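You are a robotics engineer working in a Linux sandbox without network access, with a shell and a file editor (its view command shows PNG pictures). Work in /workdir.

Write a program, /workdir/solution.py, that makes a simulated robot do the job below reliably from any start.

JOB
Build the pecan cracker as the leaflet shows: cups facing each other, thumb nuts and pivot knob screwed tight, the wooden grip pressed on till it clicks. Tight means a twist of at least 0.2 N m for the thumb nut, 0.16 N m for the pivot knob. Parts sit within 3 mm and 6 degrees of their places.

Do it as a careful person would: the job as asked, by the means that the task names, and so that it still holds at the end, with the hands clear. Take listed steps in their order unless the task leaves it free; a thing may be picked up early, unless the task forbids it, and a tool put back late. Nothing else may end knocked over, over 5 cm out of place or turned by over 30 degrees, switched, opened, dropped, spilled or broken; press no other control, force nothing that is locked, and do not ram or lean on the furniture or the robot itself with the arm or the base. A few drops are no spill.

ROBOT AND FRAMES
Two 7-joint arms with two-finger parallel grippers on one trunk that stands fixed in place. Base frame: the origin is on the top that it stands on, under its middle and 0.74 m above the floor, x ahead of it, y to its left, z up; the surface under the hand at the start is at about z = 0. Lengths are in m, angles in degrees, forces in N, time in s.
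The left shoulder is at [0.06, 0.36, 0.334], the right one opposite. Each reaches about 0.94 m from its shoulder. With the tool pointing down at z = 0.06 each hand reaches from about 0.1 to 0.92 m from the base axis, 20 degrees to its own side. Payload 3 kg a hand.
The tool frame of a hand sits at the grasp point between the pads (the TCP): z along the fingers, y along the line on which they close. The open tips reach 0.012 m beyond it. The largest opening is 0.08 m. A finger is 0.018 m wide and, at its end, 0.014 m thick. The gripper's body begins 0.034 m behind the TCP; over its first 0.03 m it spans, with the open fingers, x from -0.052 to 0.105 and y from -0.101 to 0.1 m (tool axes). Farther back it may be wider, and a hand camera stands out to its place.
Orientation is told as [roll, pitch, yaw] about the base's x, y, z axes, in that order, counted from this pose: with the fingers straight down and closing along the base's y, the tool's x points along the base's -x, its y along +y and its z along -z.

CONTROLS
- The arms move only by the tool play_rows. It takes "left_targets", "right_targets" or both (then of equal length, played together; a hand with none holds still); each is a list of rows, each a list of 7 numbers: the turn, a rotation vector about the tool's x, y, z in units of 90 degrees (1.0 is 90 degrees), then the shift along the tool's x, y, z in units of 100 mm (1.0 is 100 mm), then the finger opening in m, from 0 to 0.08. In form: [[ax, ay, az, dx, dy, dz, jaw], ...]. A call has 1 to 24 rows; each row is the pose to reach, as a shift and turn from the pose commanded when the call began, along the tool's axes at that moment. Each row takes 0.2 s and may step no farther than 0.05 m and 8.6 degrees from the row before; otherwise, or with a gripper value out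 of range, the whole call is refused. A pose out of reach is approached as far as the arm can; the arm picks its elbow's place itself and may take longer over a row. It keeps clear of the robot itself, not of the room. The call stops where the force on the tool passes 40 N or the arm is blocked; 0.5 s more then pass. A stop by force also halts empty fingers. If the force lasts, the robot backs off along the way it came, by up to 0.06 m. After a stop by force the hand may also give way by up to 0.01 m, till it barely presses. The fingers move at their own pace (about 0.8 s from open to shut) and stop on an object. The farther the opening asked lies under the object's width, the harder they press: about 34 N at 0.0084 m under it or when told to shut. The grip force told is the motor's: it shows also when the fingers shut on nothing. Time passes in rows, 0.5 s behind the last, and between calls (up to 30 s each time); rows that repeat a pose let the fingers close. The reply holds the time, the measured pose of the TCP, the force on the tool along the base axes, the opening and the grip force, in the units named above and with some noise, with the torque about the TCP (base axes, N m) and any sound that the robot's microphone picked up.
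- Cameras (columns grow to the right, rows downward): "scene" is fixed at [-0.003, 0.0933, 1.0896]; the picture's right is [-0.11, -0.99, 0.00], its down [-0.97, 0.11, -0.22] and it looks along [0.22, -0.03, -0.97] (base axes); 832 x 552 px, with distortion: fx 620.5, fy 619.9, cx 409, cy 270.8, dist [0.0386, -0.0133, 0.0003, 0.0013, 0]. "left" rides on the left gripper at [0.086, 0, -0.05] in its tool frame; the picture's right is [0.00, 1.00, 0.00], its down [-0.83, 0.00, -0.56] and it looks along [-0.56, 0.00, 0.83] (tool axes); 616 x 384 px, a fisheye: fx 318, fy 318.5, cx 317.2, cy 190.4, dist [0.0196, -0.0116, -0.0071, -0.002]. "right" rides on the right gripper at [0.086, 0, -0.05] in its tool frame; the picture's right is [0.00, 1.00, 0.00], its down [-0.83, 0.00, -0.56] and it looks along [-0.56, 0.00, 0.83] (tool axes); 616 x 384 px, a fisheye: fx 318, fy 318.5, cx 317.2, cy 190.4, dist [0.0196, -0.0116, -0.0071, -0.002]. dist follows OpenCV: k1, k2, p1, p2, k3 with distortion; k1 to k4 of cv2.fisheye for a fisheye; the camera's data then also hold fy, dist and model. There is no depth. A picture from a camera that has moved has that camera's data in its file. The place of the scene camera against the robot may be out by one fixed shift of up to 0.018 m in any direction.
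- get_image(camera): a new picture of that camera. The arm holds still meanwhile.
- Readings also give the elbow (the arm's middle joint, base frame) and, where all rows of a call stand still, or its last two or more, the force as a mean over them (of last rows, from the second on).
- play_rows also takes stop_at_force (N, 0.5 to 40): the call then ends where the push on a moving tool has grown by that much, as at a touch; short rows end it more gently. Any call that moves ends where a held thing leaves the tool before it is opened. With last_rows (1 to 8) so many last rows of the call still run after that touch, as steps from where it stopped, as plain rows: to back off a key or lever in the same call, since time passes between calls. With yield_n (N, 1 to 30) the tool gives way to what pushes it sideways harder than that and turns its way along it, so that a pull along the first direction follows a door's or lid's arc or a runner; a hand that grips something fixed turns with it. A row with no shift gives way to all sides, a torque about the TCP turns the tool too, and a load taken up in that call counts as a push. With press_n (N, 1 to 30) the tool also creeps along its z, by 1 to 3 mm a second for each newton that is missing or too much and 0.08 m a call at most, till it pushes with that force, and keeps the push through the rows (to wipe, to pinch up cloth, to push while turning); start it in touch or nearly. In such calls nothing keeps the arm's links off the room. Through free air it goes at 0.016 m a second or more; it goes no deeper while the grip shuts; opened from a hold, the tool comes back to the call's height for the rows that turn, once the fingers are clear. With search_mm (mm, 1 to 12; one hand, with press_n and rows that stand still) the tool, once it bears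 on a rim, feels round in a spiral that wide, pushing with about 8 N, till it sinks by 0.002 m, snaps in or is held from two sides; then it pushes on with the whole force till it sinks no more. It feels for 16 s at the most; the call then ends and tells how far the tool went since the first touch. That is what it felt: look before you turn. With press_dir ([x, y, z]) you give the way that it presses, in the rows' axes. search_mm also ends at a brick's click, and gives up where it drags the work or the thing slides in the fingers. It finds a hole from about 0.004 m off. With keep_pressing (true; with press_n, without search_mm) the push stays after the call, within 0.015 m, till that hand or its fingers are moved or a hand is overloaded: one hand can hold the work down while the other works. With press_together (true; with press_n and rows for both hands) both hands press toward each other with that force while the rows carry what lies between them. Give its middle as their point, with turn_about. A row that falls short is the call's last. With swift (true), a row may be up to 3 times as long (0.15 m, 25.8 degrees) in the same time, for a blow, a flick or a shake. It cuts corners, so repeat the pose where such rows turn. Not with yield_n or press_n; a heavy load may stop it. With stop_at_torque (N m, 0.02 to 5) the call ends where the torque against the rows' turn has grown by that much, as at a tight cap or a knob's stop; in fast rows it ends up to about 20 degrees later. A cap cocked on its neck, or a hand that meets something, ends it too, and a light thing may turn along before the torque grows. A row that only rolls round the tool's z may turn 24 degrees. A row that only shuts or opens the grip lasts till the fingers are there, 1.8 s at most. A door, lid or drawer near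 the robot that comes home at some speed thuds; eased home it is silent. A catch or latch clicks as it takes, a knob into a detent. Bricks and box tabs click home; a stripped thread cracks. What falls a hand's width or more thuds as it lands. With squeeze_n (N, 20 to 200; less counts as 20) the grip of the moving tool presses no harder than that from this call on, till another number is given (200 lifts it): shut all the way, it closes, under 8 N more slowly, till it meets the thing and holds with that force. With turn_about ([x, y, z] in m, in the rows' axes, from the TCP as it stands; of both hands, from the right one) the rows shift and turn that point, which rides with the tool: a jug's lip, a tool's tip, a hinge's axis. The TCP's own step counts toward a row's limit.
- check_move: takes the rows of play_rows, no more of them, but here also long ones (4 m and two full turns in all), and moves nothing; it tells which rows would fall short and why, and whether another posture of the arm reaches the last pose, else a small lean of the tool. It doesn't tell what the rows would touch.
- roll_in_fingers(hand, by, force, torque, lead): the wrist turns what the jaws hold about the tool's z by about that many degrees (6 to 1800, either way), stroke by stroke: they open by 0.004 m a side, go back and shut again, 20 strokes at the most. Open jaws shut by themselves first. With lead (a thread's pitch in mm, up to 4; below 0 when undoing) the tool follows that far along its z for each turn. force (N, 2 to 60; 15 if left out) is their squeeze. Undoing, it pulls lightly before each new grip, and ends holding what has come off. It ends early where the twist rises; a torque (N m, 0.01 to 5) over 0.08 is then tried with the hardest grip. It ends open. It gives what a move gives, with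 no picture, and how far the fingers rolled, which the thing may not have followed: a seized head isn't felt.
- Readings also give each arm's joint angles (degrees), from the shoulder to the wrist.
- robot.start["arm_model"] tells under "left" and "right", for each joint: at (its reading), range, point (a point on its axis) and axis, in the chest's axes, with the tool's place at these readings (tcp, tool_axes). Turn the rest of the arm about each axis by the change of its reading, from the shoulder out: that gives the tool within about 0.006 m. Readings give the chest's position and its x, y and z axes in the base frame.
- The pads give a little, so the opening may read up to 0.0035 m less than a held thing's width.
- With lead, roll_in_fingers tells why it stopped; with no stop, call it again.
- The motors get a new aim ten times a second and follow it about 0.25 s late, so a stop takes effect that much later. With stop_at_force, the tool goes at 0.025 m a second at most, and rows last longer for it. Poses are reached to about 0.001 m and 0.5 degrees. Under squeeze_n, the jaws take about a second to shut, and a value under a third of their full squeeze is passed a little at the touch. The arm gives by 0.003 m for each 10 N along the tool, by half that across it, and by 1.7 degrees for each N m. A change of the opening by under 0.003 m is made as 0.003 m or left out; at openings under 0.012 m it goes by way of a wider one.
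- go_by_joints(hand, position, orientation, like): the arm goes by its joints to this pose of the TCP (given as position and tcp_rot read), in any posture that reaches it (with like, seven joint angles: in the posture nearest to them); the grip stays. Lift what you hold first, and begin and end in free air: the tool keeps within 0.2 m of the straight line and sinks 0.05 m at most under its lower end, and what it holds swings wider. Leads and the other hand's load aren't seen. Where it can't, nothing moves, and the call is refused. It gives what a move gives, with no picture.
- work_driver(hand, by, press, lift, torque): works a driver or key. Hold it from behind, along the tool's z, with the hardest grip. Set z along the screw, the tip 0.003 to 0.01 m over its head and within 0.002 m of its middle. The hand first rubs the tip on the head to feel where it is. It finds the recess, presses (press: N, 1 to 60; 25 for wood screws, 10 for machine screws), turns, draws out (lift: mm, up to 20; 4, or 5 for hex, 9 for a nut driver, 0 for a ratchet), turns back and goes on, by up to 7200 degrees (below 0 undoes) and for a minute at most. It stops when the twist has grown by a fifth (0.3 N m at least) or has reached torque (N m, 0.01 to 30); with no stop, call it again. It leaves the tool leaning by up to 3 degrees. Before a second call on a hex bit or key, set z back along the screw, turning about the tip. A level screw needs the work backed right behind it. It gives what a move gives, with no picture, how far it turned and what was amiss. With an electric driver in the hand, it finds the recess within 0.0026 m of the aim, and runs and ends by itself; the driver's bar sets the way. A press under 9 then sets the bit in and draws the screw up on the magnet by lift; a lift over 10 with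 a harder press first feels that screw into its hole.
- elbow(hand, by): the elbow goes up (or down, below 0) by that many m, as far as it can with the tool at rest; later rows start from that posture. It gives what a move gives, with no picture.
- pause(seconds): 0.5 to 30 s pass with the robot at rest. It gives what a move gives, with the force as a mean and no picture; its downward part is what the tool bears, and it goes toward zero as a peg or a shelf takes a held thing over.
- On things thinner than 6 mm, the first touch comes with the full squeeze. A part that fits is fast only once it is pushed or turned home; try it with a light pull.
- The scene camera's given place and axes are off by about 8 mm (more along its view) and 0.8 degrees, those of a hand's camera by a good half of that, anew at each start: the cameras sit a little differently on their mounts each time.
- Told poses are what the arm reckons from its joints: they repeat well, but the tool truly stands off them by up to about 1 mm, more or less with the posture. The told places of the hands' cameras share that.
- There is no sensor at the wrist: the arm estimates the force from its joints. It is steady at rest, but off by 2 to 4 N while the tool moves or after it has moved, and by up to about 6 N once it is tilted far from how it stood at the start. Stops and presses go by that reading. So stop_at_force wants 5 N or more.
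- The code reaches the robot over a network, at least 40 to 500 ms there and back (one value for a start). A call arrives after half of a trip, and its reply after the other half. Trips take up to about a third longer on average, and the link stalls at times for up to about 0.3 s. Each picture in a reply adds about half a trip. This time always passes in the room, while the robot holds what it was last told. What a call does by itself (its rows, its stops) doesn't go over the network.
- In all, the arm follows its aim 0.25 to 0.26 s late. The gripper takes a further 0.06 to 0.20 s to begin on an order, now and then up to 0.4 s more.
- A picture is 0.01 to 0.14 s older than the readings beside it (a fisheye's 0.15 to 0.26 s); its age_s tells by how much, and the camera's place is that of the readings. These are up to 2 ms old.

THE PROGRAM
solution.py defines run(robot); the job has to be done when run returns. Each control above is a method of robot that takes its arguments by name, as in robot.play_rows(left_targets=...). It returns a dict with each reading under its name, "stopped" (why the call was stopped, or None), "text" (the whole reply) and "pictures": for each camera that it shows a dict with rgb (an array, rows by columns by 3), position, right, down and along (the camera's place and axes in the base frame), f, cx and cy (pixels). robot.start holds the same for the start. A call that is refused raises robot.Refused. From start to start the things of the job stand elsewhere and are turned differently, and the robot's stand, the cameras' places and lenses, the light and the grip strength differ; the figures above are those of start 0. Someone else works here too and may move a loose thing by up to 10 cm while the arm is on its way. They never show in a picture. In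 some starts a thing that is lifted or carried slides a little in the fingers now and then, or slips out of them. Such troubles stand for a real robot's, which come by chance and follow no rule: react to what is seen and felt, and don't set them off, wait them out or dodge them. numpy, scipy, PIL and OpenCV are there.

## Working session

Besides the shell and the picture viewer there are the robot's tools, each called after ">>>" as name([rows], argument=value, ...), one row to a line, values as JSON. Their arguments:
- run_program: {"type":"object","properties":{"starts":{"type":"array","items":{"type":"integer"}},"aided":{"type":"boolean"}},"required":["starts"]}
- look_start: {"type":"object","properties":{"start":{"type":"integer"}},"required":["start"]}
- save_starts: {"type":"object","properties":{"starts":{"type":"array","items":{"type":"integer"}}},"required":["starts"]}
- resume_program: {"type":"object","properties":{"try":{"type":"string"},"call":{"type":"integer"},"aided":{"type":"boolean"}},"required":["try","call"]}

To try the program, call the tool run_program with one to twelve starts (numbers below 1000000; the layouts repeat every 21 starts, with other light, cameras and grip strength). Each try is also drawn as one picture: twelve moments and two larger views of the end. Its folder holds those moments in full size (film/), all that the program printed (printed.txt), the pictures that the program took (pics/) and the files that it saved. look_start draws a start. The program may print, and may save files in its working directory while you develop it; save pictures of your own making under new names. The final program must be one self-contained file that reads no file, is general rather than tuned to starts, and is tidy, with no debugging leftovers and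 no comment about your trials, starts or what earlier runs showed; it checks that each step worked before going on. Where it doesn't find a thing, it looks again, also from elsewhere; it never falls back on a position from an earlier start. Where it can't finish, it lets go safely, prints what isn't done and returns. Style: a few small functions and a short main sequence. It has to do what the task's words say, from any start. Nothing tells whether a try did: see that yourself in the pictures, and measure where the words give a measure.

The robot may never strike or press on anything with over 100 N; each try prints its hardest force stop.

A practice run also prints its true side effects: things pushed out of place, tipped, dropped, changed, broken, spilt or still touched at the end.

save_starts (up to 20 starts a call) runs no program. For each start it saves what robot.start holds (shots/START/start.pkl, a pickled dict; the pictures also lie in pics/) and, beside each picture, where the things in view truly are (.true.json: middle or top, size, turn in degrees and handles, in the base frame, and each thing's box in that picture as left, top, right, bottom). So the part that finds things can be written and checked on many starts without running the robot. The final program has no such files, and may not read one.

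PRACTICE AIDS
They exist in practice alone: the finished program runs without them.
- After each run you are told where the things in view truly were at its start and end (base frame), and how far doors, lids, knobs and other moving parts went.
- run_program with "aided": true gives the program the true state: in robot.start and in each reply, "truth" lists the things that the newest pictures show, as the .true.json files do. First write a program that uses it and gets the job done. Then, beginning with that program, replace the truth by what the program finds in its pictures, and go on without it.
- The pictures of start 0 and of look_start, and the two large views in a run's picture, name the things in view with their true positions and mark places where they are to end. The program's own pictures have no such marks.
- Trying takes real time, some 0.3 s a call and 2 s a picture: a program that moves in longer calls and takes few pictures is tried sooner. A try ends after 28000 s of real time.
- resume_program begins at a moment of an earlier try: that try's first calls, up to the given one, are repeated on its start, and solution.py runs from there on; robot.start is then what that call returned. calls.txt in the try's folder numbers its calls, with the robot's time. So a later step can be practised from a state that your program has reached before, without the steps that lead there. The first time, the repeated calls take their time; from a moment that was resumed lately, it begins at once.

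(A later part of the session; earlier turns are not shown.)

```bash
cd /workdir; cat src/f_find.py; cat src/h_pick.py
```

```text
# ---------------------------------------------------------------- finding things

LOOKOUTS = [(0.46, 0.14, 0, 34), (0.25, 0.14, -20, 34), (0.14, 0.13, -55, 45), (0.29, 0.38, 0, 42),
            (0.22, 0.56, 40, 40), (0.48, 0.45, 0, 34)]
PLATE = Thing('plate', Model([box(0, 0, 279.6, 139.7, 22, 27)], spacing=4 * MM), 'green', TWO_WAYS)


def leaflet_sighting(room, views):
    """The merit and the pose of the leaflet, which faces the robot; its print tells it from the table's edges."""
    leaflet, found = room.leaflet, []
    for guess in proposals(leaflet, turn('z', -140), views, 8, span=100):
        T, support = fit(leaflet, guess, nearest(views, leaflet, guess, 2), (8, 6, 5), (0, 0, 2))
        sheet = apply(T, room.skins[leaflet])
        edges = np.concatenate([norm(sample(view.edges, view.pixels(sheet[view.shows(sheet)])), axis=1) for view in views])
        found.append((support * edges.sum() / (len(edges) + 100), T))
    return max(found, key=lambda item: item[0])


def find_base(room):
    """Finds the base and the leaflet from high above."""
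    base, views = room.base, []
    for count, (x, y) in enumerate(((0.44, 0.15), (0.44, -0.1), (0.35, -0.3), (0.35, 0.3))):
        views += room.look_from([Way(room.arms[y < -0.2], hand_pose((x, y, 0.36), 0, 22))])
        if count == 0 or not views:
            continue
        guess = proposals(base, base.lying, views, 3)[0]
        T, support = max((fit(base, guess @ other, nearest(views, base, guess, 1), (6, 6, 5), (0, 0, 2), room.fitted())
                          for other in TWO_WAYS), key=lambda found: found[1])
        merit, sheet = leaflet_sighting(room, views)
        if support > 0.4 and merit > 0.3:
            room.set_base(pose(-T[2, 3] * UP) @ T)
            room.leaflet.pose = pose(-sheet[2, 3] * UP) @ sheet
            return
    raise Trouble('the base or the leaflet is not to be seen')


def base_views(room, arm):
    """Pictures of the base from four sides."""
    views = []
    for k, quarter in enumerate((-90, 0, 90, 180)):
        point = apply(room.base.pose, (0.04 * (-1) ** (k // 2), 0, 0.14))
        x, y, _ = point - arm.pivots[0]
        yaw = np.degrees(np.arctan2(y, x)) - arm.sign * quarter
        steps = (0, 0, 0), (-0.03, 0, 0.03), (0.04, 0, 0.03), (0, -0.06 * arm.sign, 0.02)
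        views += room.look_from([Way(arm, hand_pose(point + step, yaw), cost=rank) for rank, step in enumerate(steps)])
    return views


def table_views(room, arm, lookouts=LOOKOUTS, height=0.22):
    return [view for x, y, yaw, tilt in lookouts
            for view in room.look_from([Way(arm, hand_pose((x, arm.sign * y, height), arm.sign * yaw, tilt))])]


def close_views(room, point):
    """Two pictures of a point, from different sides."""
    point, views = np.r_[point[:2], np.clip(point[2] + 0.025, 0.03, 0.055)], []

    def wish(arm, yaw, tilt, distance):
        goal = hand_pose(point, yaw, tilt) @ shift(x=-25, z=-distance)
        alike = sum(max(0, 75 - angle(inv(view.tool) @ goal)) for view in views)
        return Way(arm, goal, cost=10 * norm(arm.tool[:3, 3] - point) + angle(inv(arm.tool) @ goal) / 60
                   + alike / 10 + abs(tilt) / 15 + distance / 20)

    for _ in range(2):
        views += room.look_from(*([wish(arm, yaw, *stance) for yaw in range(0, 360, 20)
                                   for stance in ((0, 80), (0, 125), (30, 110), (-20, 110), (40, 170))] for arm in room.arms))
    return views


def calibrate(room, arm, views):
    """Fits the base's pose and the camera's mount to the views; returns the support."""
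    spread = np.r_[spread_of((10, 10, 0), (0, 0, 3)), spread_of(8, 1)]
    for thing, pictures, reaches in ((PLATE, [view.stencil('green') for view in views], (30, 24, 16, 12, 8, 5, 3)),
                                     (room.base, views, (5, 4, 3, 2, 2))):
        x, support = align(thing, pictures, lambda view, x: inv(view.camera @ nudge(x[6:])) @ room.base.pose @ nudge(x),
                           spread, reaches=reaches, search=False)
        room.base.pose, arm.mount = room.base.pose @ nudge(x), arm.mount @ nudge(x[6:])
    return support


def sightings(room, part, views, guesses, mm=(2, 2, 0.3), degrees=(0, 0, 4)):
    """The guesses fitted to the views: a list of (merit, pose), the best first."""
    others, found = room.built(), []
    for guess in guesses:
        close = nearest(views, part, guess)
        T, _ = fit(part, guess, close, mm, degrees, others)
        if room.is_free(part, T):
            found.append((merit_of(part, T, close, others), T))
    return sorted(found, key=lambda item: -item[0])


def spot(room, part, views):
    """Looks for a part that lies as it should."""
    found = sightings(room, part, views, proposals(part, part.lying, views, 6))
    part.pose = next((T for merit, T in found if merit > 0.5), None)


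def spot_all(room, parts, views):
    """Finds loose parts; for those that these views miss it looks from higher up."""
    for part in parts:
        part.pose = None
    for part in parts:
        spot(room, part, views)
    missing = [part for part in parts if part.pose is None]
    if missing:
        views = views + [view for arm in room.arms for view in table_views(room, arm, height=0.3)]
        for part in missing:
            spot(room, part, views)


def survey(room):
    """Calibrates both cameras and finds what lies on the table."""
    for arm in room.arms:
        arm.move(shift(-40, 0, 70) @ arm.tool)
    find_base(room)
    views = []
    for arm in room.arms:
        for attempt in range(3):
            close, wide = base_views(room, arm), table_views(room, arm)
            if len(close) > 2 and calibrate(room, arm, close + wide) > 0.5:
                break
            arm.mount = np.eye(4)
            find_base(room)
        else:
            raise Trouble('a camera could not be calibrated')
        views += wide
    room.leaflet.pose = fit(room.leaflet, room.leaflet.pose, views, (7, 7, 0), (0, 0, 1))[0]
    spot_all(room, room.parts, views)


def likeliest(part, views, found):
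    """Of the sightings at the best place, the one that accounts for the most edges; in doubt it has not toppled."""
    top, best = max(found, key=lambda item: item[0], default=(0, None))
    if top <= 0:
        return 0, None
    close = nearest(views, part, best)

    def evidence(item):
        merit, T = item
        if merit < top - 0.2 or part.error(T, best)[0] > 20:
            return -np.inf
        edges = sum(Outline(view, part, lambda x: inv(view.camera) @ T, np.zeros(1), ()).weights.sum() for view in close)
        return edges * (merit - top / 2 - (0.03 if part.fallen else 0.1) * (part.lean(-T[2, :3]) > 5))

    return max(found, key=evidence)


def best_sighting(room, part, views, cells, guesses=()):
    """The merit and the pose of a part that may lie on any side, on the table or on the base, flat or aslant."""
    guesses = list(guesses)
    for lying, height in itertools.product(part.rests(), (0, 27, 39, 57)):
        guesses += [T for T in proposals(part, shift(z=height) @ lying, views, 3 if height else 4, cells)
                    if not height or (abs(apply(inv(room.base.pose) @ T, part.model.middle)) < (0.17, 0.1, 1)).all()]
    found, middle = sightings(room, part, views, guesses, (2, 2, 0.5)), pose(part.model.middle)
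    found += sightings(room, part, views, [T @ middle @ turn('x', 180) @ inv(middle) for _, T in found[:2]], (2, 2, 0.5))
    for count, degrees, doubt in ((4, (0, 0, 4), 0.03), (8, 10, 0.07), (3, 10, 0.07)):
        found.sort(key=lambda item: -item[0])
        freer = sightings(room, part, views, [T for _, T in found[:count]], (3, 3, 7), degrees)
        found += [(merit - doubt, T) for merit, T in freer]
    return likeliest(part, views, [(merit - 0.2 * (not room.is_resting(part, T)), T) for merit, T in found])


def inspect(room, part, T, views):
    """Takes a close look at where the part is thought to be, and returns whether it is there."""
    for _ in range(3):
        point = apply(T, part.model.middle)
        views = close_views(room, point) + views
        merit, T = best_sighting(room, part, views, patch(point, 0.14), [T, room.seat(part)])
        if merit < 0.4:
            return False
        if norm(apply(T, part.model.middle) - point) < 0.03:
            break
    part.pose = T
    part.fallen |= part.lean(part.down()) > 5
    return True


def seek(room, part):
    """Looks for a part where it was last, and then from more and more places."""
    last, views = room.seat(part) if part.pose is None else part.pose, []
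    if inspect(room, part, last, []):
        return
    places = [(arm, lookout, height) for height in (0.2, 0.3) for arm in room.arms for lookout in LOOKOUTS]
    places.sort(key=lambda p: norm((p[1][0] - 0.04, p[0].sign * p[1][1]) - last[:2, 3]) + 10 * p[2])
    for count, (arm, lookout, height) in enumerate(places, 1):
        views += table_views(room, arm, [lookout], height)
        if count in (2, 5, 12, 24) and views:
            merit, T = best_sighting(room, part, views, patch(last[:3, 3], 0.12 * count))
            if merit > 0.3 and inspect(room, part, T, views):
                return
    raise Trouble('it is nowhere to be seen')


def check_base(room, views):
    """Fits the base anew, since it may have been pushed."""
    if not views:
        raise Trouble('the base cannot be looked at')
    for mm, degrees, enough in ((1.5, 0.7, 0.4), (8, 4, 0.33)):
        T, support = fit(room.base, room.base.pose, views, (mm, mm, 0.7), (0.05, 0.05, degrees), room.fitted())
        room.base_lost = support < enough
        if not room.base_lost:
            return room.set_base(T)
    raise Trouble('the base is not where it was')
# ---------------------------------------------------------------- handling parts

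TOUCH = 8       # N
GIVE = 0.3      # mm that an arm gives for each N
EASY = 3.5      # the cost of a way that needs no better one


def refind(room, part, views, mm, degrees):
    """Fits a part that stands where it was last seen, or nearly."""
    others = room.built()
    T, _ = fit(part, part.pose, views, (mm, mm, 0.5), (0, 0, degrees), others)
    if support_of(part, T, views[-1:], others) < 0.35:
        raise Trouble('it is not where it was')
    part.pose = T


def approach(room, part, ways):
    """Brings a hand to the part by the first way that is open; returns that way and a view from over the part."""
    way = room.go(ways)
    way.arm.jaws(way.opening)
    view = way.arm.look()
    refind(room, part, [view], 4, 5)
    for height in (HOVER - 8, 0):
        way.arm.move(shift(z=height) @ part.pose @ way.hold.tool, step=4, stop_at_force=TOUCH)
    return way, view


def pick(room, part, ways):
    """Takes the part, and returns the arm that has it."""
    way, view = approach(room, part, ways)
    arm, hold = way.arm, way.hold
    refind(room, part, [view, arm.look()], 1.5, 1.5)
    arm.move(part.pose @ hold.tool, 0.7, stop_at_force=TOUCH)
    arm.jaws(0)
    if not -4.5 < arm.width - hold.width < 3:
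        raise Trouble('the fingers did not close on it')
    held = inv(arm.tool) @ part.pose
    arm.load, arm.held = part, shift(y=-apply(held, hold.tool[:3, 3])[1] / MM) @ held
    arm.held = inv(arm.tool) @ fit(part, arm.tool @ arm.held, [arm.look()], (0.3, 0.5, 0.2), (0.2, 0.2, 1),
                                   frame=arm.tool)[0]
    return arm


def lift(arm, mm):
    if not arm.slide(shift(z=mm) @ arm.tool):
        raise Trouble('it is stuck')


def check_hold(arm, view):
    """Finds how the load sits in the fingers, in which it may have slid or turned; returns the support."""
    expected, best = arm.tool @ arm.held, -1
    for mm, degrees, gain in ((0.2, 0.2, 0), (3, 0.3, 0.08), (3, 5, 0.07), (6, 15, 0.1)):
        T, support = fit(arm.load, expected, [view], (mm, min(mm, 0.4), mm), (0.3, degrees, min(degrees, 0.7)),
                         frame=arm.tool @ shift(z=5))
        if support > best + gain:
            arm.held, best = inv(arm.tool) @ T if support > 0.35 else arm.held, support
    return best


def let_go(arm, rise, slack=7):
    """Eases the push, so that the hand does not spring down, then opens the jaws and rises."""
    part, arm.load = arm.load, None
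    if part:
        part.pose = arm.tool @ arm.held
    if arm.push > 3:
        arm.slide(shift(z=min(GIVE * (arm.push - 2), 2)) @ arm.tool)
    if arm.opening == 0:
        arm.jaws(arm.width + slack + 1)
    arm.move(shift(z=rise) @ arm.tool, step=8)


def spare_places(room, part):
    """Points of the table, well apart, that are free, easy to reach and not far from the part; the best first."""
    points = np.array([(x, y, 0) for x in np.arange(0.16, 0.6, 0.02) for y in np.arange(-0.48, 0.49, 0.02)])
    taken = np.vstack([room.stand[room.stand[:, 2] < 0.15, :3]]
                      + [apply(thing.pose, skin) for thing, skin in room.skins.items()
                         if thing is not part and thing.pose is not None])
    gaps = cdist(points[:, :2], taken[:, :2]).min(1) - norm(part.model.points - part.model.middle, axis=1).max()
    shoulders = cdist(points[:, :2], [arm.pivots[0, :2] for arm in room.arms]).min(1)
    cost = 0.5 * norm(points - part.middle(), axis=1) + 6 * np.maximum(0.06 - gaps, 0) + 3 * np.maximum(0.34 - shoulders, 0)
    due = next(other for other in room.parts if other is part or not other.fitted)
    if due is not part and due.pose is not None:
        cost += 5 * np.maximum(0.25 - norm(points - due.middle(), axis=1), 0)
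    for _ in range(16):
        point = points[cost.argmin()]
        cost[norm(points - point, axis=1) < 0.07] = np.inf
        yield point


def spare_ways(room, arm, down):
    """Ways to put the load down, with this direction of its own downward, where it can be taken better."""
    part, was, found = arm.load, arm.load.pose, []
    holds, lying = seating_holds(room, part, down), part.model.resting(down)
    tool = lying @ inv(arm.held)
    rise = shift(z=max(0, 0.7 - lowest(tool[None], hand_boxes(arm.width + 10))[0] / MM))
    lying = turn('z', heading(arm.tool @ inv(tool))) @ lying
    for rank, point in enumerate(list(spare_places(room, part))):
        poses = {yaw: pose(point) @ turn('z', yaw) @ lying for yaw in range(-180, 180, 30)}
        spots = [Way(arm, rise @ T @ inv(arm.held), arm.width + 10, rank / 8 + abs(yaw) / 360, T) for yaw, T in poses.items()]
        for way in room.feasible(spots, HOVER, 8)[:2 if part.turns is ANY_WAY and abs(down[2]) > 0.9 else 8]:
            part.pose = way.hold
            if room.gap_round(part) > 8:
                onward = price(direct_ways(room, part, holds)) if part.lean(down) < 1 else 0
                found.append(replace(way, cost=way.cost + onward))
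        if sum(way.cost < EASY + rank / 2 for way in found) > 2:
            break
    part.pose = was
    return cheapest(found)


def set_aside(room, arm):
    """Puts the load down on a free place."""
    options = (spare_ways(room, arm, down) for _, down in landings(arm.load, Hold(inv(arm.held), arm.width))[:15:3])
    part, way = arm.load, room.go(next(filter(None, options), []))
    check_hold(arm, arm.look())
    goal = way.hold @ inv(arm.held)
    if lowest(goal[None], hand_boxes(arm.width + 10)) < 0.5 * MM or angle(inv(goal) @ way.goal) > 8:
        goal = way.goal
    if arm.slide(shift(z=30) @ goal, 4, stop_at_force=TOUCH):
        arm.slide(shift(z=-2) @ goal, 2, stop_at_force=TOUCH)
    let_go(arm, HOVER, 10)
    part.pose = way.hold


def drag_ways(room, part):
    """Ways to draw a part along the table to where it can be gripped, at the cost of doing both."""
    was, found = part.pose, []
    seating, rough = seating_holds(room, part, part.down()), dict.fromkeys(room.arms, rough_holds(part)[:320:8])
    starts = direct_ways(room, part, dict.fromkeys(room.arms, dragging_holds(part)))[:150]
    starts = [way for k, way in enumerate(starts) if all(way.likeness(other) < 0.3 for other in starts[:k])][:5]
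    obstacles, points = room.obstacles(room.arms[0], part, parked=True), apply(was, room.skins[part])

    def gap(step):
        return (cdist(points + step, obstacles[:, :3]) - obstacles[:, 3]).min()

    trails, least = dict.fromkeys(range(0, 360, 15), starts), min(gap(0), 0.01) - 1.5 * MM
    for length in np.arange(1, 7) * 0.04:
        for yaw, ways in trails.items():
            ahead = (room.base.pose @ turn('z', yaw))[:3, 0]
            step, clear = pose(length * ahead), ways and min(gap(length * ahead), gap((length - 0.02) * ahead)) > least
            trails[yaw] = [way for way in ways if clear and room.feasible([replace(way, goal=step @ way.goal)], 30, 2, part)]
            if trails[yaw]:
                part.pose = step @ was
                onward = min(price(direct_ways(room, part, seating)), price(direct_ways(room, part, rough)) + EASY - 1)
                found += [replace(way, step=step, cost=way.cost / 2 + onward + 5 * length) for way in trails[yaw]]
        if price(found) < EASY + 25 * length:
            break
    part.pose = was
    return cheapest(found)


def drag(room, part, ways):
    """Draws a part under the tips of the shut fingers."""
    way = approach(room, part, ways)[0]
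    arm, down = way.arm, dict(press_n=4, press_dir=(-way.goal[2, :3]).tolist())
    arm.play(arm.rows(arm.tool, 1) * 8, **down)
    arm.slide(way.step @ arm.tool, 5, **down)
    part.pose = way.step @ part.pose
    let_go(arm, 30)
    seek(room, part)


def relocate(room, part, ways):
    toppled = part.lean(part.down()) > 3
    arm = pick(room, part, ways)
    lift(arm, HOVER)
    set_aside(room, arm)
    if toppled:
        seek(room, part)


def blocker(room, part, cost):
    """A loose part without which this one could be taken for less than the cost."""
    loose = [other for other in room.parts if other is not part and other.pose is not None and not other.fitted
             and norm(other.middle() - part.middle()) < 0.2]
    poses, found = [other.pose for other in loose], None
    for other in sorted(loose, key=lambda other: norm(other.middle() - part.middle()))[:4]:
        other.pose = None
        if price(rough_ways(room, part)) < cost:
            found = other
            break
    for other, T in zip(loose, poses):
        other.pose = T
    return found


def fetch(room, part):
    """Takes the part so that it can be fitted; if need be, it is first turned over or brought to a better place."""
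    for hop in range(6):
        direct = direct_ways(room, part, seating_holds(room, part, part.down()))
        if price(direct) < EASY + 1 + 3 * hop or hop == 5:
            break
        rough, drags, other = rough_ways(room, part), [], None
        if min(price(rough), price(direct) - 2) > 2 * EASY:
            other = blocker(room, part, min(price(rough) - EASY, 4 * EASY))
            if apply(part.pose, part.model.corners)[:, 2].min() < 3 * MM:
                drags = drag_ways(room, part)
        if other and price(aside := rough_ways(room, other)) < min(price(rough), 4 * EASY):
            relocate(room, other, aside)
        elif price(drags) + 1 + hop < min(price(direct), price(rough) + EASY - 1):
            drag(room, part, drags)
        elif price(rough) + EASY - 1 < price(direct):
            relocate(room, part, rough)
        else:
            break
    arm = pick(room, part, direct)
    lift(arm, HOVER)
    return arm
```

```bash
cd /workdir; cat src/d_arms.py; cat src/g_handle.py
```

```text
# ---------------------------------------------------------------- the arms

WALL = 0.75     # the arms keep this side of the wall behind the table


def hand_boxes(opening):
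    """The middles and half sizes of the boxes that make up a hand, in its own frame."""
    w = opening / 2
    spans = [(-20, 20, -103, 103, -60, -34), (-28, 28, -103, 103, -107, -55), (-54, -28, -17, 17, -81, -42),
             (72, 113, -16, 16, -84, -47), (25, 85, -16, 16, -100, -68), (-48, 48, -92, 92, -145, -105)]
    for s in (-1, 1):
        spans += [(-9, 9, s * w, s * (w + 14), -6, 12), (-10, 10, s * w, s * (w + 20), -15, -6),
                  (-10.5, 10.5, s * w, s * (w + 26), -34, -15)]
    spans = np.reshape(spans, (-1, 3, 2)) * MM
    return spans.mean(2), abs(spans[..., 1] - spans[..., 0]) / 2


def gap_to_boxes(tools, boxes, balls):
    """For each tool pose, how far the boxes stay from the balls (x, y, z, radius)."""
    gaps = np.full(len(tools), 0.1)
    for i, tool in enumerate(tools):
        local = (balls[:, :3] - tool[:3, 3]) @ tool[:3, :3]
        near = norm(local - (0, 0, -0.06), axis=1) - balls[:, 3] < 0.2
        if near.any():
            beyond = abs(local[near, None] - boxes[0]) - boxes[1]
            outside = norm(np.maximum(beyond, 0), axis=2) + np.minimum(beyond.max(2), 0)
            gaps[i] = (outside.min(1) - balls[near, 3]).min()
    return gaps


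def lowest(tools, boxes):
    rise = tools[:, 2, :3]
    return tools[:, 2, 3] + (rise @ boxes[0].T - abs(rise) @ boxes[1].T).min(1)


def as_balls(points, radius=0):
    return np.c_[points, np.full(len(points), radius)]


def stand():
    """Balls that cover the arms' feet and the pole between them, with the margin that the robot keeps."""
    groups = [([lathe(0, 0, (0, 100), (50, 100), (90, 80)), box(-25, 0, 190, 50, 88, 112)], 2)]
    plate = np.array([(75, -70), (75, 70), (57, 96), (-78, 72), (-95, 45), (-95, -45), (-78, -72), (57, -96)])
    for y, top in ((-360, -355), (360, 355)):
        foot = [(level(plate + (0, y), 0), level(plate + (0, y), 18)),
                (level(circle(60, y, 140), 0), level(circle(61, (y + top) / 2, 138), 60), level(circle(62, top, 116), 140)),
                (level(rectangle(-15, y, 150, 130, 30), 18), level(rectangle(5, y, 110, 100, 30), 120))]
        groups += [([np.stack(rings) for rings in foot], 30), ([rod(62, top, 116, 100, 400)], 25)]
    pole = as_balls(np.linspace((-0.01, 0, 0.11), (-0.17, 0, 0.9), 50), 0.024)
    return np.vstack([pole] + [as_balls(skin(solids, (8 + mm / 2) * MM), mm * MM) for solids, mm in groups])


class Arm:
    """One arm with its gripper and camera."""

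    def __init__(self, robot, side):
        self.robot, self.side, self.sign = robot, side, 1 if side == 'left' else -1
        model, chest = robot.start['arm_model'][side], np.array(robot.start['chest position'])
        self.zero, self.limits = np.array(model['at']), np.array(model['range']).T
        self.pivots, self.axes = model['point'] + chest, unit(np.array(model['axis']))
        self.home = pose(model['tcp'] + chest, Rotation.from_matrix(np.array(model['tool_axes']).T).as_matrix())
        self.shape = self.link_balls()
        self.mount, self.opening, self.load, self.held, self.snapped = np.eye(4), 80, None, None, False
        rest = hand_pose((0.42, 0.5 * self.sign, 0.42))
        self.rest = self.solve(rest[None], np.array(self.seeds(rest)[:1], float))[0][0]
        self.read(robot.start)

    def link_balls(self):
        """Balls along the links: the joint that carries each, its place and its radius."""
        shoulder, _, upper, elbow, wrist, _, flange = self.pivots
        axes, hub = self.axes, flange + 0.107 * -self.home[:3, 2]
        chains = [(1, shoulder - 0.07 * axes[1], shoulder + 0.07 * axes[1], 0.062), (2, shoulder, upper, 0.065),
                  (3, elbow - 0.06 * axes[3], elbow + 0.06 * axes[3], 0.062), (4, elbow, wrist, 0.07),
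                  (4, wrist - 0.075 * axes[5], wrist + 0.075 * axes[5], 0.057),
                  (5, hub + 0.04 * self.home[:3, 2], hub - 0.04 * self.home[:3, 2], 0.052)]
        return np.array([(joint, *point, radius) for joint, a, b, radius in chains
                         for point in np.linspace(a, b, 2 + int(norm(b - a) / 0.045))])

    def frames(self, q):
        """How each link has moved since the start, for each row of joint angles."""
        T = np.tile(np.eye(4), (len(q), 7, 1, 1))
        turns = np.radians(q - self.zero)[..., None] * self.axes
        T[..., :3, :3] = Rotation.from_rotvec(turns.reshape(-1, 3)).as_matrix().reshape(-1, 7, 3, 3)
        T[..., :3, 3] = self.pivots - (T[..., :3, :3] @ self.pivots[..., None])[..., 0]
        for joint in range(1, 7):
            T[:, joint] = T[:, joint - 1] @ T[:, joint]
        return T

    def tools(self, q):
        return self.frames(q)[:, 6] @ self.home

    def balls(self, q):
        T = self.frames(q)[:, self.shape[:, 0].astype(int)]
        middles = (T[..., :3, :3] @ self.shape[:, 1:4, None])[..., 0] + T[..., :3, 3]
        return np.concatenate([middles, 0 * middles[..., :1] + self.shape[:, 4:]], -1)

    def link_gaps(self, q, obstacles):
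        """For each posture, how far the links from the elbow on stay from the obstacles, the room and the shoulder."""
        tall, joints, gaps = obstacles[obstacles[:, 2] > 0.04], self.shape[:, 0], []
        for balls in self.balls(q):
            others, links = np.vstack([tall, balls[joints == 1] + (0, 0, 0, 0.02)]), balls[joints > 2]
            nearest = np.min([(cdist(links[:, :3], others[:, :3]) - others[:, 3]).min(1), links[:, 2] - 0.04,
                              WALL - links[:, 0]], 0)
            gaps.append((nearest - links[:, 3]).min())
        return np.array(gaps)

    def solve(self, goals, q):
        """Joint angles near q for each goal, and whether they reach it well within the joints' ranges."""
        low, high = self.limits + ((5,), (-5,))
        for step in range(25):
            T = self.frames(q)
            tools = T[:, 6] @ self.home
            twist = Rotation.from_matrix(goals[:, :3, :3] @ tools[:, :3, :3].transpose(0, 2, 1)).as_rotvec()
            error = np.c_[goals[:, :3, 3] - tools[:, :3, 3], 0.3 * twist]
            axes = (T[..., :3, :3] @ self.axes[..., None])[..., 0]
            pivots = (T[..., :3, :3] @ self.pivots[..., None])[..., 0] + T[..., :3, 3]
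            J = np.concatenate([np.cross(axes, tools[:, None, :3, 3] - pivots), 0.3 * axes], 2)
            J[:, :6] *= np.where((q[:, :6] <= low[:6]) | (q[:, :6] >= high[:6]), 0.1, 1)[..., None]
            change = J @ np.linalg.solve(J.transpose(0, 2, 1) @ J + 1e-4 * np.eye(6), error[..., None])
            change = np.degrees(change[..., 0])
            if step == 0:
                change = np.outer(np.degrees((twist * axes[:, 6]).sum(1)), np.arange(7) == 6)
            q = q + change * np.minimum(1, (25 if step else 180) / (abs(change).max(1, keepdims=True) + 1e-9))
            q[:, :6] = np.clip(q[:, :6], low[:6], high[:6])
        q[:, 6] = (q[:, 6] - self.limits[0, 6]) % 360 + self.limits[0, 6]
        return q, (norm(error, axis=1) < 0.5 * MM) & (q[:, 6] > low[6]) & (q[:, 6] < high[6])

    def seeds(self, goal):
        x, y, _ = goal[:3, 3] - 0.2 * goal[:3, 2] - self.pivots[0]
        bearing = np.degrees(np.arctan2(y, x)) * self.axes[0, 2]
        return [(bearing - swing, 25, swing, 120, roll, 60, -45)
                for swing, roll in ((0, 0), (40, 0), (-40, 0), (80, 0), (-80, 0), (0, 90), (0, -90))]

    def strain(self, q):
        """Grows as a posture gets awkward or nears the end of a joint's range."""
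        room = np.minimum(q - self.limits[0], self.limits[1] - q)
        return (np.exp(-(room - 5) / 8).sum(-1) + (q[..., 2] / 120) ** 2 + (q[..., 4] / 120) ** 2
                + np.exp(-(q[..., 3] - 35) / 10))

    def read(self, reply):
        get = lambda name: np.array(reply[f'{self.side}_{name}'])
        self.tool = pose(get('position')) @ turn('xyz', get('tcp_rot')) @ DOWN
        self.q, self.width = get('joint angles'), get('width') / MM
        self.push, self.twist = get('contact_force')[2], -get('wrist_torque') @ self.tool[:3, 2]
        self.snapped |= 'heard: snap' in reply.get('text', '')
        if self.load and (self.width < 3 or 'left the tool' in (reply['stopped'] or '')):
            T = self.tool @ self.held
            self.load.pose, self.load.fallen = pose(-apply(T, self.load.model.corners)[:, 2].min() * UP) @ T, True
            self.load = None
            raise Slip('it slipped out of the fingers')
        return reply

    def call(self, control, **arguments):
        try:
            return self.read(getattr(self.robot, control)(**arguments))
        except self.robot.Refused as refusal:
            raise Trouble(f'{control} was refused: {refusal}') from None

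    def rows(self, goal, step):
        """Rows along the straight way to the goal, at most step mm apart."""
        way = inv(self.tool) @ goal
        twist = Rotation.from_matrix(way[:3, :3]).as_rotvec(degrees=True)
        count = np.clip(np.ceil(max(norm(way[:3, 3]) / MM / step, norm(twist) / 7)), 1, 24)
        return [[*(t * twist / 90).tolist(), *(t * way[:3, 3] * 10).tolist(), self.opening * MM]
                for t in np.arange(1, count + 1) / count]

    def play(self, rows, **options):
        return self.call('play_rows', **{f'{self.side}_targets': rows}, **options)

    def follow(self, rows, **options):
        """Plays the rows, and returns whether they ran in full."""
        reply = self.play(rows, **options)
        return not reply['stopped'] and 'out of reach' not in reply['text']

    def slide(self, goal, step=20, **options):
        return self.follow(self.rows(goal, step), **options)

    def move(self, goal, within=2, step=20, **options):
        """Goes straight to the goal, and corrects until it is within so many mm."""
        for _ in range(4):
            reply = self.play(self.rows(goal, step), **options)
            if reply['stopped']:
                raise Trouble('the hand met something')
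            miss = norm(self.tool[:3, 3] - goal[:3, 3]) / MM
            if miss < within or 'out of reach' in reply['text']:
                break
        if miss > 2:
            raise Trouble('the hand does not reach there')

    def jaws(self, opening):
        self.opening = float(np.clip(opening, 0, 80))
        self.play(self.rows(self.tool, 1))

    def roll(self, degrees, step=23, **options):
        """Turns the hand about its fingers, clockwise if positive."""
        turns = np.linspace(0, degrees, 2 + int(abs(degrees) / step))[1:]
        if not self.follow([[0, 0, a / 90, 0, 0, 0, self.opening * MM] for a in turns], **options):
            raise Trouble('the hand cannot turn')

    def swing(self, q):
        """Goes to the posture by the joints; where that is refused, the tool follows the same path in rows."""
        path = self.tools(np.linspace(self.q, q, 2 + int(abs(q - self.q).max() / 20)))
        orientation = Rotation.from_matrix((path[-1] @ DOWN)[:3, :3]).as_euler('xyz', degrees=True)
        try:
            reply = self.read(self.robot.go_by_joints(hand=self.side, position=path[-1, :3, 3].tolist(),
                                                      orientation=orientation.tolist(), like=q.tolist()))
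        except self.robot.Refused:
            for goal in path[1:]:
                self.move(goal)
        else:
            if reply['stopped']:
                raise Trouble('the arm was stopped')

    def gaps(self, q, obstacles):
        """For each posture, how far the arm, the hand and its load stay from the obstacles and the table."""
        tools = self.tools(q)
        bodies = [(tools, hand_boxes(self.width))]
        if self.load:
            model = self.load.model
            bodies.append((tools @ self.held, (model.middle[None], np.ptp(model.points, 0)[None] / 2)))
        return np.min([self.link_gaps(q, obstacles) + 0.005]
                      + [np.minimum(gap_to_boxes(*body, obstacles), lowest(*body)) for body in bodies], 0)

    def look(self):
        self.call('pause', seconds=0.5)
        return View(self.robot.get_image(camera=self.side)['pictures'][self.side], self)
# ---------------------------------------------------------------- planning grasps

HOVER = 65
LEANS = {0: 2, 15: 2, 30: 2, 45: 2, -15: 2, -25: 3, 50: 2, 54: 6, 57: 10}      # tilts, and how low the tips get, mm
TILTED = np.array([hand_pose((0, 0, 0), 0, tilt) for tilt in range(-45, 80, 3)])


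@dataclass
class Hold:
    """A way to take a part: the tool's pose in the part's frame, and the jaws' width on it."""
    tool: np.ndarray
    width: float
    cost: float = 0


def pinch_pose(x, y, tips, yaw, tilt):
    """The tool's pose with the lowest corners of the fingers at the height tips (all in mm)."""
    height = tips + 12 * np.cos(np.radians(tilt)) + 9 * abs(np.sin(np.radians(tilt)))
    return hand_pose(np.array([x, y, height]) * MM, yaw, tilt)


def fitting_holds(part):
    """The holds with which a part can go straight to its seat."""
    if part.lies_on_side():
        return [Hold(inv(part.lying) @ pinch_pose(*part.pinch, yaw, tilt), part.width)
                for yaw, tilt in ((0, 45), (0, 30), (180, -20), (180, -10))]
    return [Hold(pinch_pose(*part.pinch, yaw, 0), part.width) for yaw in part.yaws]


def landings(part, hold):
    """How a part in this hold can be put down, turned as far as may be to how it should lie: (cost, down) by cost."""
    downs = -TILTED[:, 2, :3] @ hold.tool[:3, :3].T
    downs = np.where(part.lean(downs)[:, None] < 5, part.righted(downs), downs)
    heights = ((part.model.corners - hold.tool[:3, 3]) @ downs.T).max(0)
    fall = np.maximum(0, -lowest(TILTED, hand_boxes(hold.width)) - heights) / MM
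    return sorted(zip(part.lean(downs) / 6 + fall / 2 + between(-TILTED[:, :3, 2], UP) / 100, downs), key=lambda item: item[0])


def rough_holds(part):
    """The holds that do for moving a part to a better place or turning it over, the surest first."""
    lying = part.squared()
    points = apply(lying, skin(part.model.solids, 1.5 * MM))
    middle, holds = points.mean(0) / MM, []
    heights = np.round([0, middle[2] - 10, points[:, 2].max() / MM - 12])
    leans = {(tilt, max(tips, least)) for tilt, least in LEANS.items() for tips in heights}
    for yaw, (tilt, tips) in itertools.product(range(0, 360, 15), sorted(leans)):
        tool, ahead = pinch_pose(*middle[:2], tips, yaw, tilt), turn('z', yaw)[:3, 0]
        x, y, z = apply(inv(tool), points).T / MM
        for along in np.r_[-72:-16:8, -16:16:2 if tilt > 45 else 8, 16:73:8]:
            steps = (np.outer(along + np.r_[0, -4, 4, 0, -11, 11], ahead) + np.outer([0, 0, 0, 2.5, 0, 0], UP)) @ tool[:3, :3]
            pads, *moved = (abs(x - steps[:, :1]) < 8.5) & (abs(z - 2 - steps[:, 2:]) < 9.5)
            if pads.sum() < 20:
                continue
            width, across = np.ptp(y[pads]), (y[pads].max() + y[pads].min()) / 2
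            # The jaws would squeeze out what is widest at the edge of the pads, and swing what they pinch at a point.
            losses = [width - np.ptp(y[pads & other]) if (pads & other).any() else 1 for other in moved]
            slant = max(*losses[:3], np.ptp(y[pads | moved[0] | moved[1]]) - width)
            if 6.5 < width < 76 and slant < 4.5:
                cost = (3 * slant + 0.2 * sum(losses[3:]) + np.hypot(along, across) / 15 + abs(tilt) / 30
                        + 60 / (np.ptp(x[pads]) * np.ptp(z[pads]) + 10) + 3 * (width < 12) + 2 * (width > 66))
                holds.append(Hold(inv(lying) @ pose(along * MM * ahead) @ tool @ shift(y=across), width, cost))
    if part.lean(part.down()) > 20 and holds:
        turning = np.array([landings(part, hold)[0][0] for hold in holds])
        turning -= np.clip((part.lean(part.down()) - 80) / 6, 0, turning.min())
        holds = [replace(hold, cost=hold.cost / 2 + extra) for hold, extra in zip(holds, turning)]
    return sorted(holds, key=lambda hold: hold.cost)


def dragging_holds(part):
    """The poses with the shut fingers just over a flat spot of the part."""
    lying = part.squared()
    points, holds = apply(lying, skin(part.model.solids, 1.5 * MM)) / MM, []
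    low, high = points[:, :2].min(0), points[:, :2].max(0)
    for share in [(0, 0)] if part.turns is ANY_WAY else itertools.product((-1, 0, 1), repeat=2):
        point = (low + high) / 2 + ((high - low) / 2 - 6) * share
        distances = norm(points[:, :2] - point, axis=1)
        top = points[distances < 16, 2].max(initial=0)
        if distances.min() > 2 or ((distances < 16) & (points[:, 2] > top - 0.5)).sum() < 30:
            continue
        for yaw, tilt in itertools.product(range(0, 360, 15), (0, -20, 25, 45)):
            back = 12 * np.sin(np.radians(tilt)) - 9 * np.sign(tilt) * np.cos(np.radians(tilt))
            tool = pinch_pose(*point + back * turn('z', yaw)[:2, 0], top + 5, yaw, tilt)
            holds.append(Hold(inv(lying) @ tool, 0, abs(tilt) / 45 + norm(share)))
    return holds


def pick_ways(room, arm, part, holds):
    slacks = ((18, 0), (9, 1), (6, 3))[:3 if len(holds) < 10 else 2] if holds[0].width else ((0, 0),)
    return room.feasible([Way(arm, part.pose @ hold.tool, min(hold.width + slack, 80), hold.cost + cost, hold)
                          for hold in holds for slack, cost in slacks], HOVER, 1.3)


def screwing_pose(room, part, yaw):
    return hand_pose(apply(room.seat(part), (0, 0, 0.015)), yaw)


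def open_yaws(room, arm, part):
    """For every fifth degree of yaw, whether the open hand has room round the part's seat."""
    tools = [screwing_pose(room, part, yaw) for yaw in range(0, 360, 5)]
    return gap_to_boxes(tools, hand_boxes(part.width + 16), room.obstacles(arm, part, parked=True)) > MM


def free_turn(arm, yaws, tool, q, sense=1):
    """How many degrees the hand can roll within the open yaws and well within its last joint's range."""
    ends = (arm.limits[:, 6] - q[6]) * sense * np.sign(arm.axes[6] @ arm.home[:3, 2])
    turns = np.arange(5, ends.max() - 12, 5)
    free = yaws[np.rint((heading(tool @ DOWN) - sense * turns) / 5).astype(int) % 72]
    return 5 * max(0, int(np.cumprod(free).sum()) - 1)


def seat_ways(room, arm, part, hold, margin=1):
    ways = room.feasible([Way(arm, room.seat(part) @ other @ hold.tool, hold.width + 7, 0, other)
                          for other in part.turns], part.entry + 30, margin, skip=part)
    if part.pitch and ways:
        yaws = open_yaws(room, arm, part)
        for way in ways:
            way.cost += 200 / (20 + free_turn(arm, yaws, way.goal, way.q))
    return cheapest(ways)


def seating_holds(room, part, down):
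    """For each arm, the holds with which it can fit the part that lies so, at the cost of doing so."""
    holds = {arm: [] for arm in room.arms}
    turns = [turn('z', np.degrees(np.arctan2(down[1], down[0])))] if part.lies_on_side() else part.turns
    for arm, hold in itertools.product(room.arms, fitting_holds(part)):
        for seat in seat_ways(room, arm, part, hold)[:1]:
            holds[arm] += [Hold(other @ hold.tool, hold.width, seat.cost) for other in turns]
    return holds


def direct_ways(room, part, holds):
    """The ways to take the part by one of the seating holds, the best first."""
    return cheapest([way for arm in room.arms if holds[arm] for way in pick_ways(room, arm, part, holds[arm])])


def regrip_ways(room, part):
    """The ways to take hold of a part that stands on the base."""
    holds = ([Hold(pinch_pose(0, 0, 16, 0, 0), part.width)] if part.clicks else fitting_holds(part))
    holds = [Hold(other @ hold.tool, hold.width) for hold in holds for other in part.turns]
    return direct_ways(room, part, dict.fromkeys(room.arms, holds))


def rough_ways(room, part):
    holds, found = rough_holds(part), []
    for k in range(0, len(holds), 30):
        found += direct_ways(room, part, dict.fromkeys(room.arms, holds[k:k + 30]))
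        if sum(way.cost < holds[k].cost + 3 for way in found) > 3:
            break
    return cheapest(found)
```

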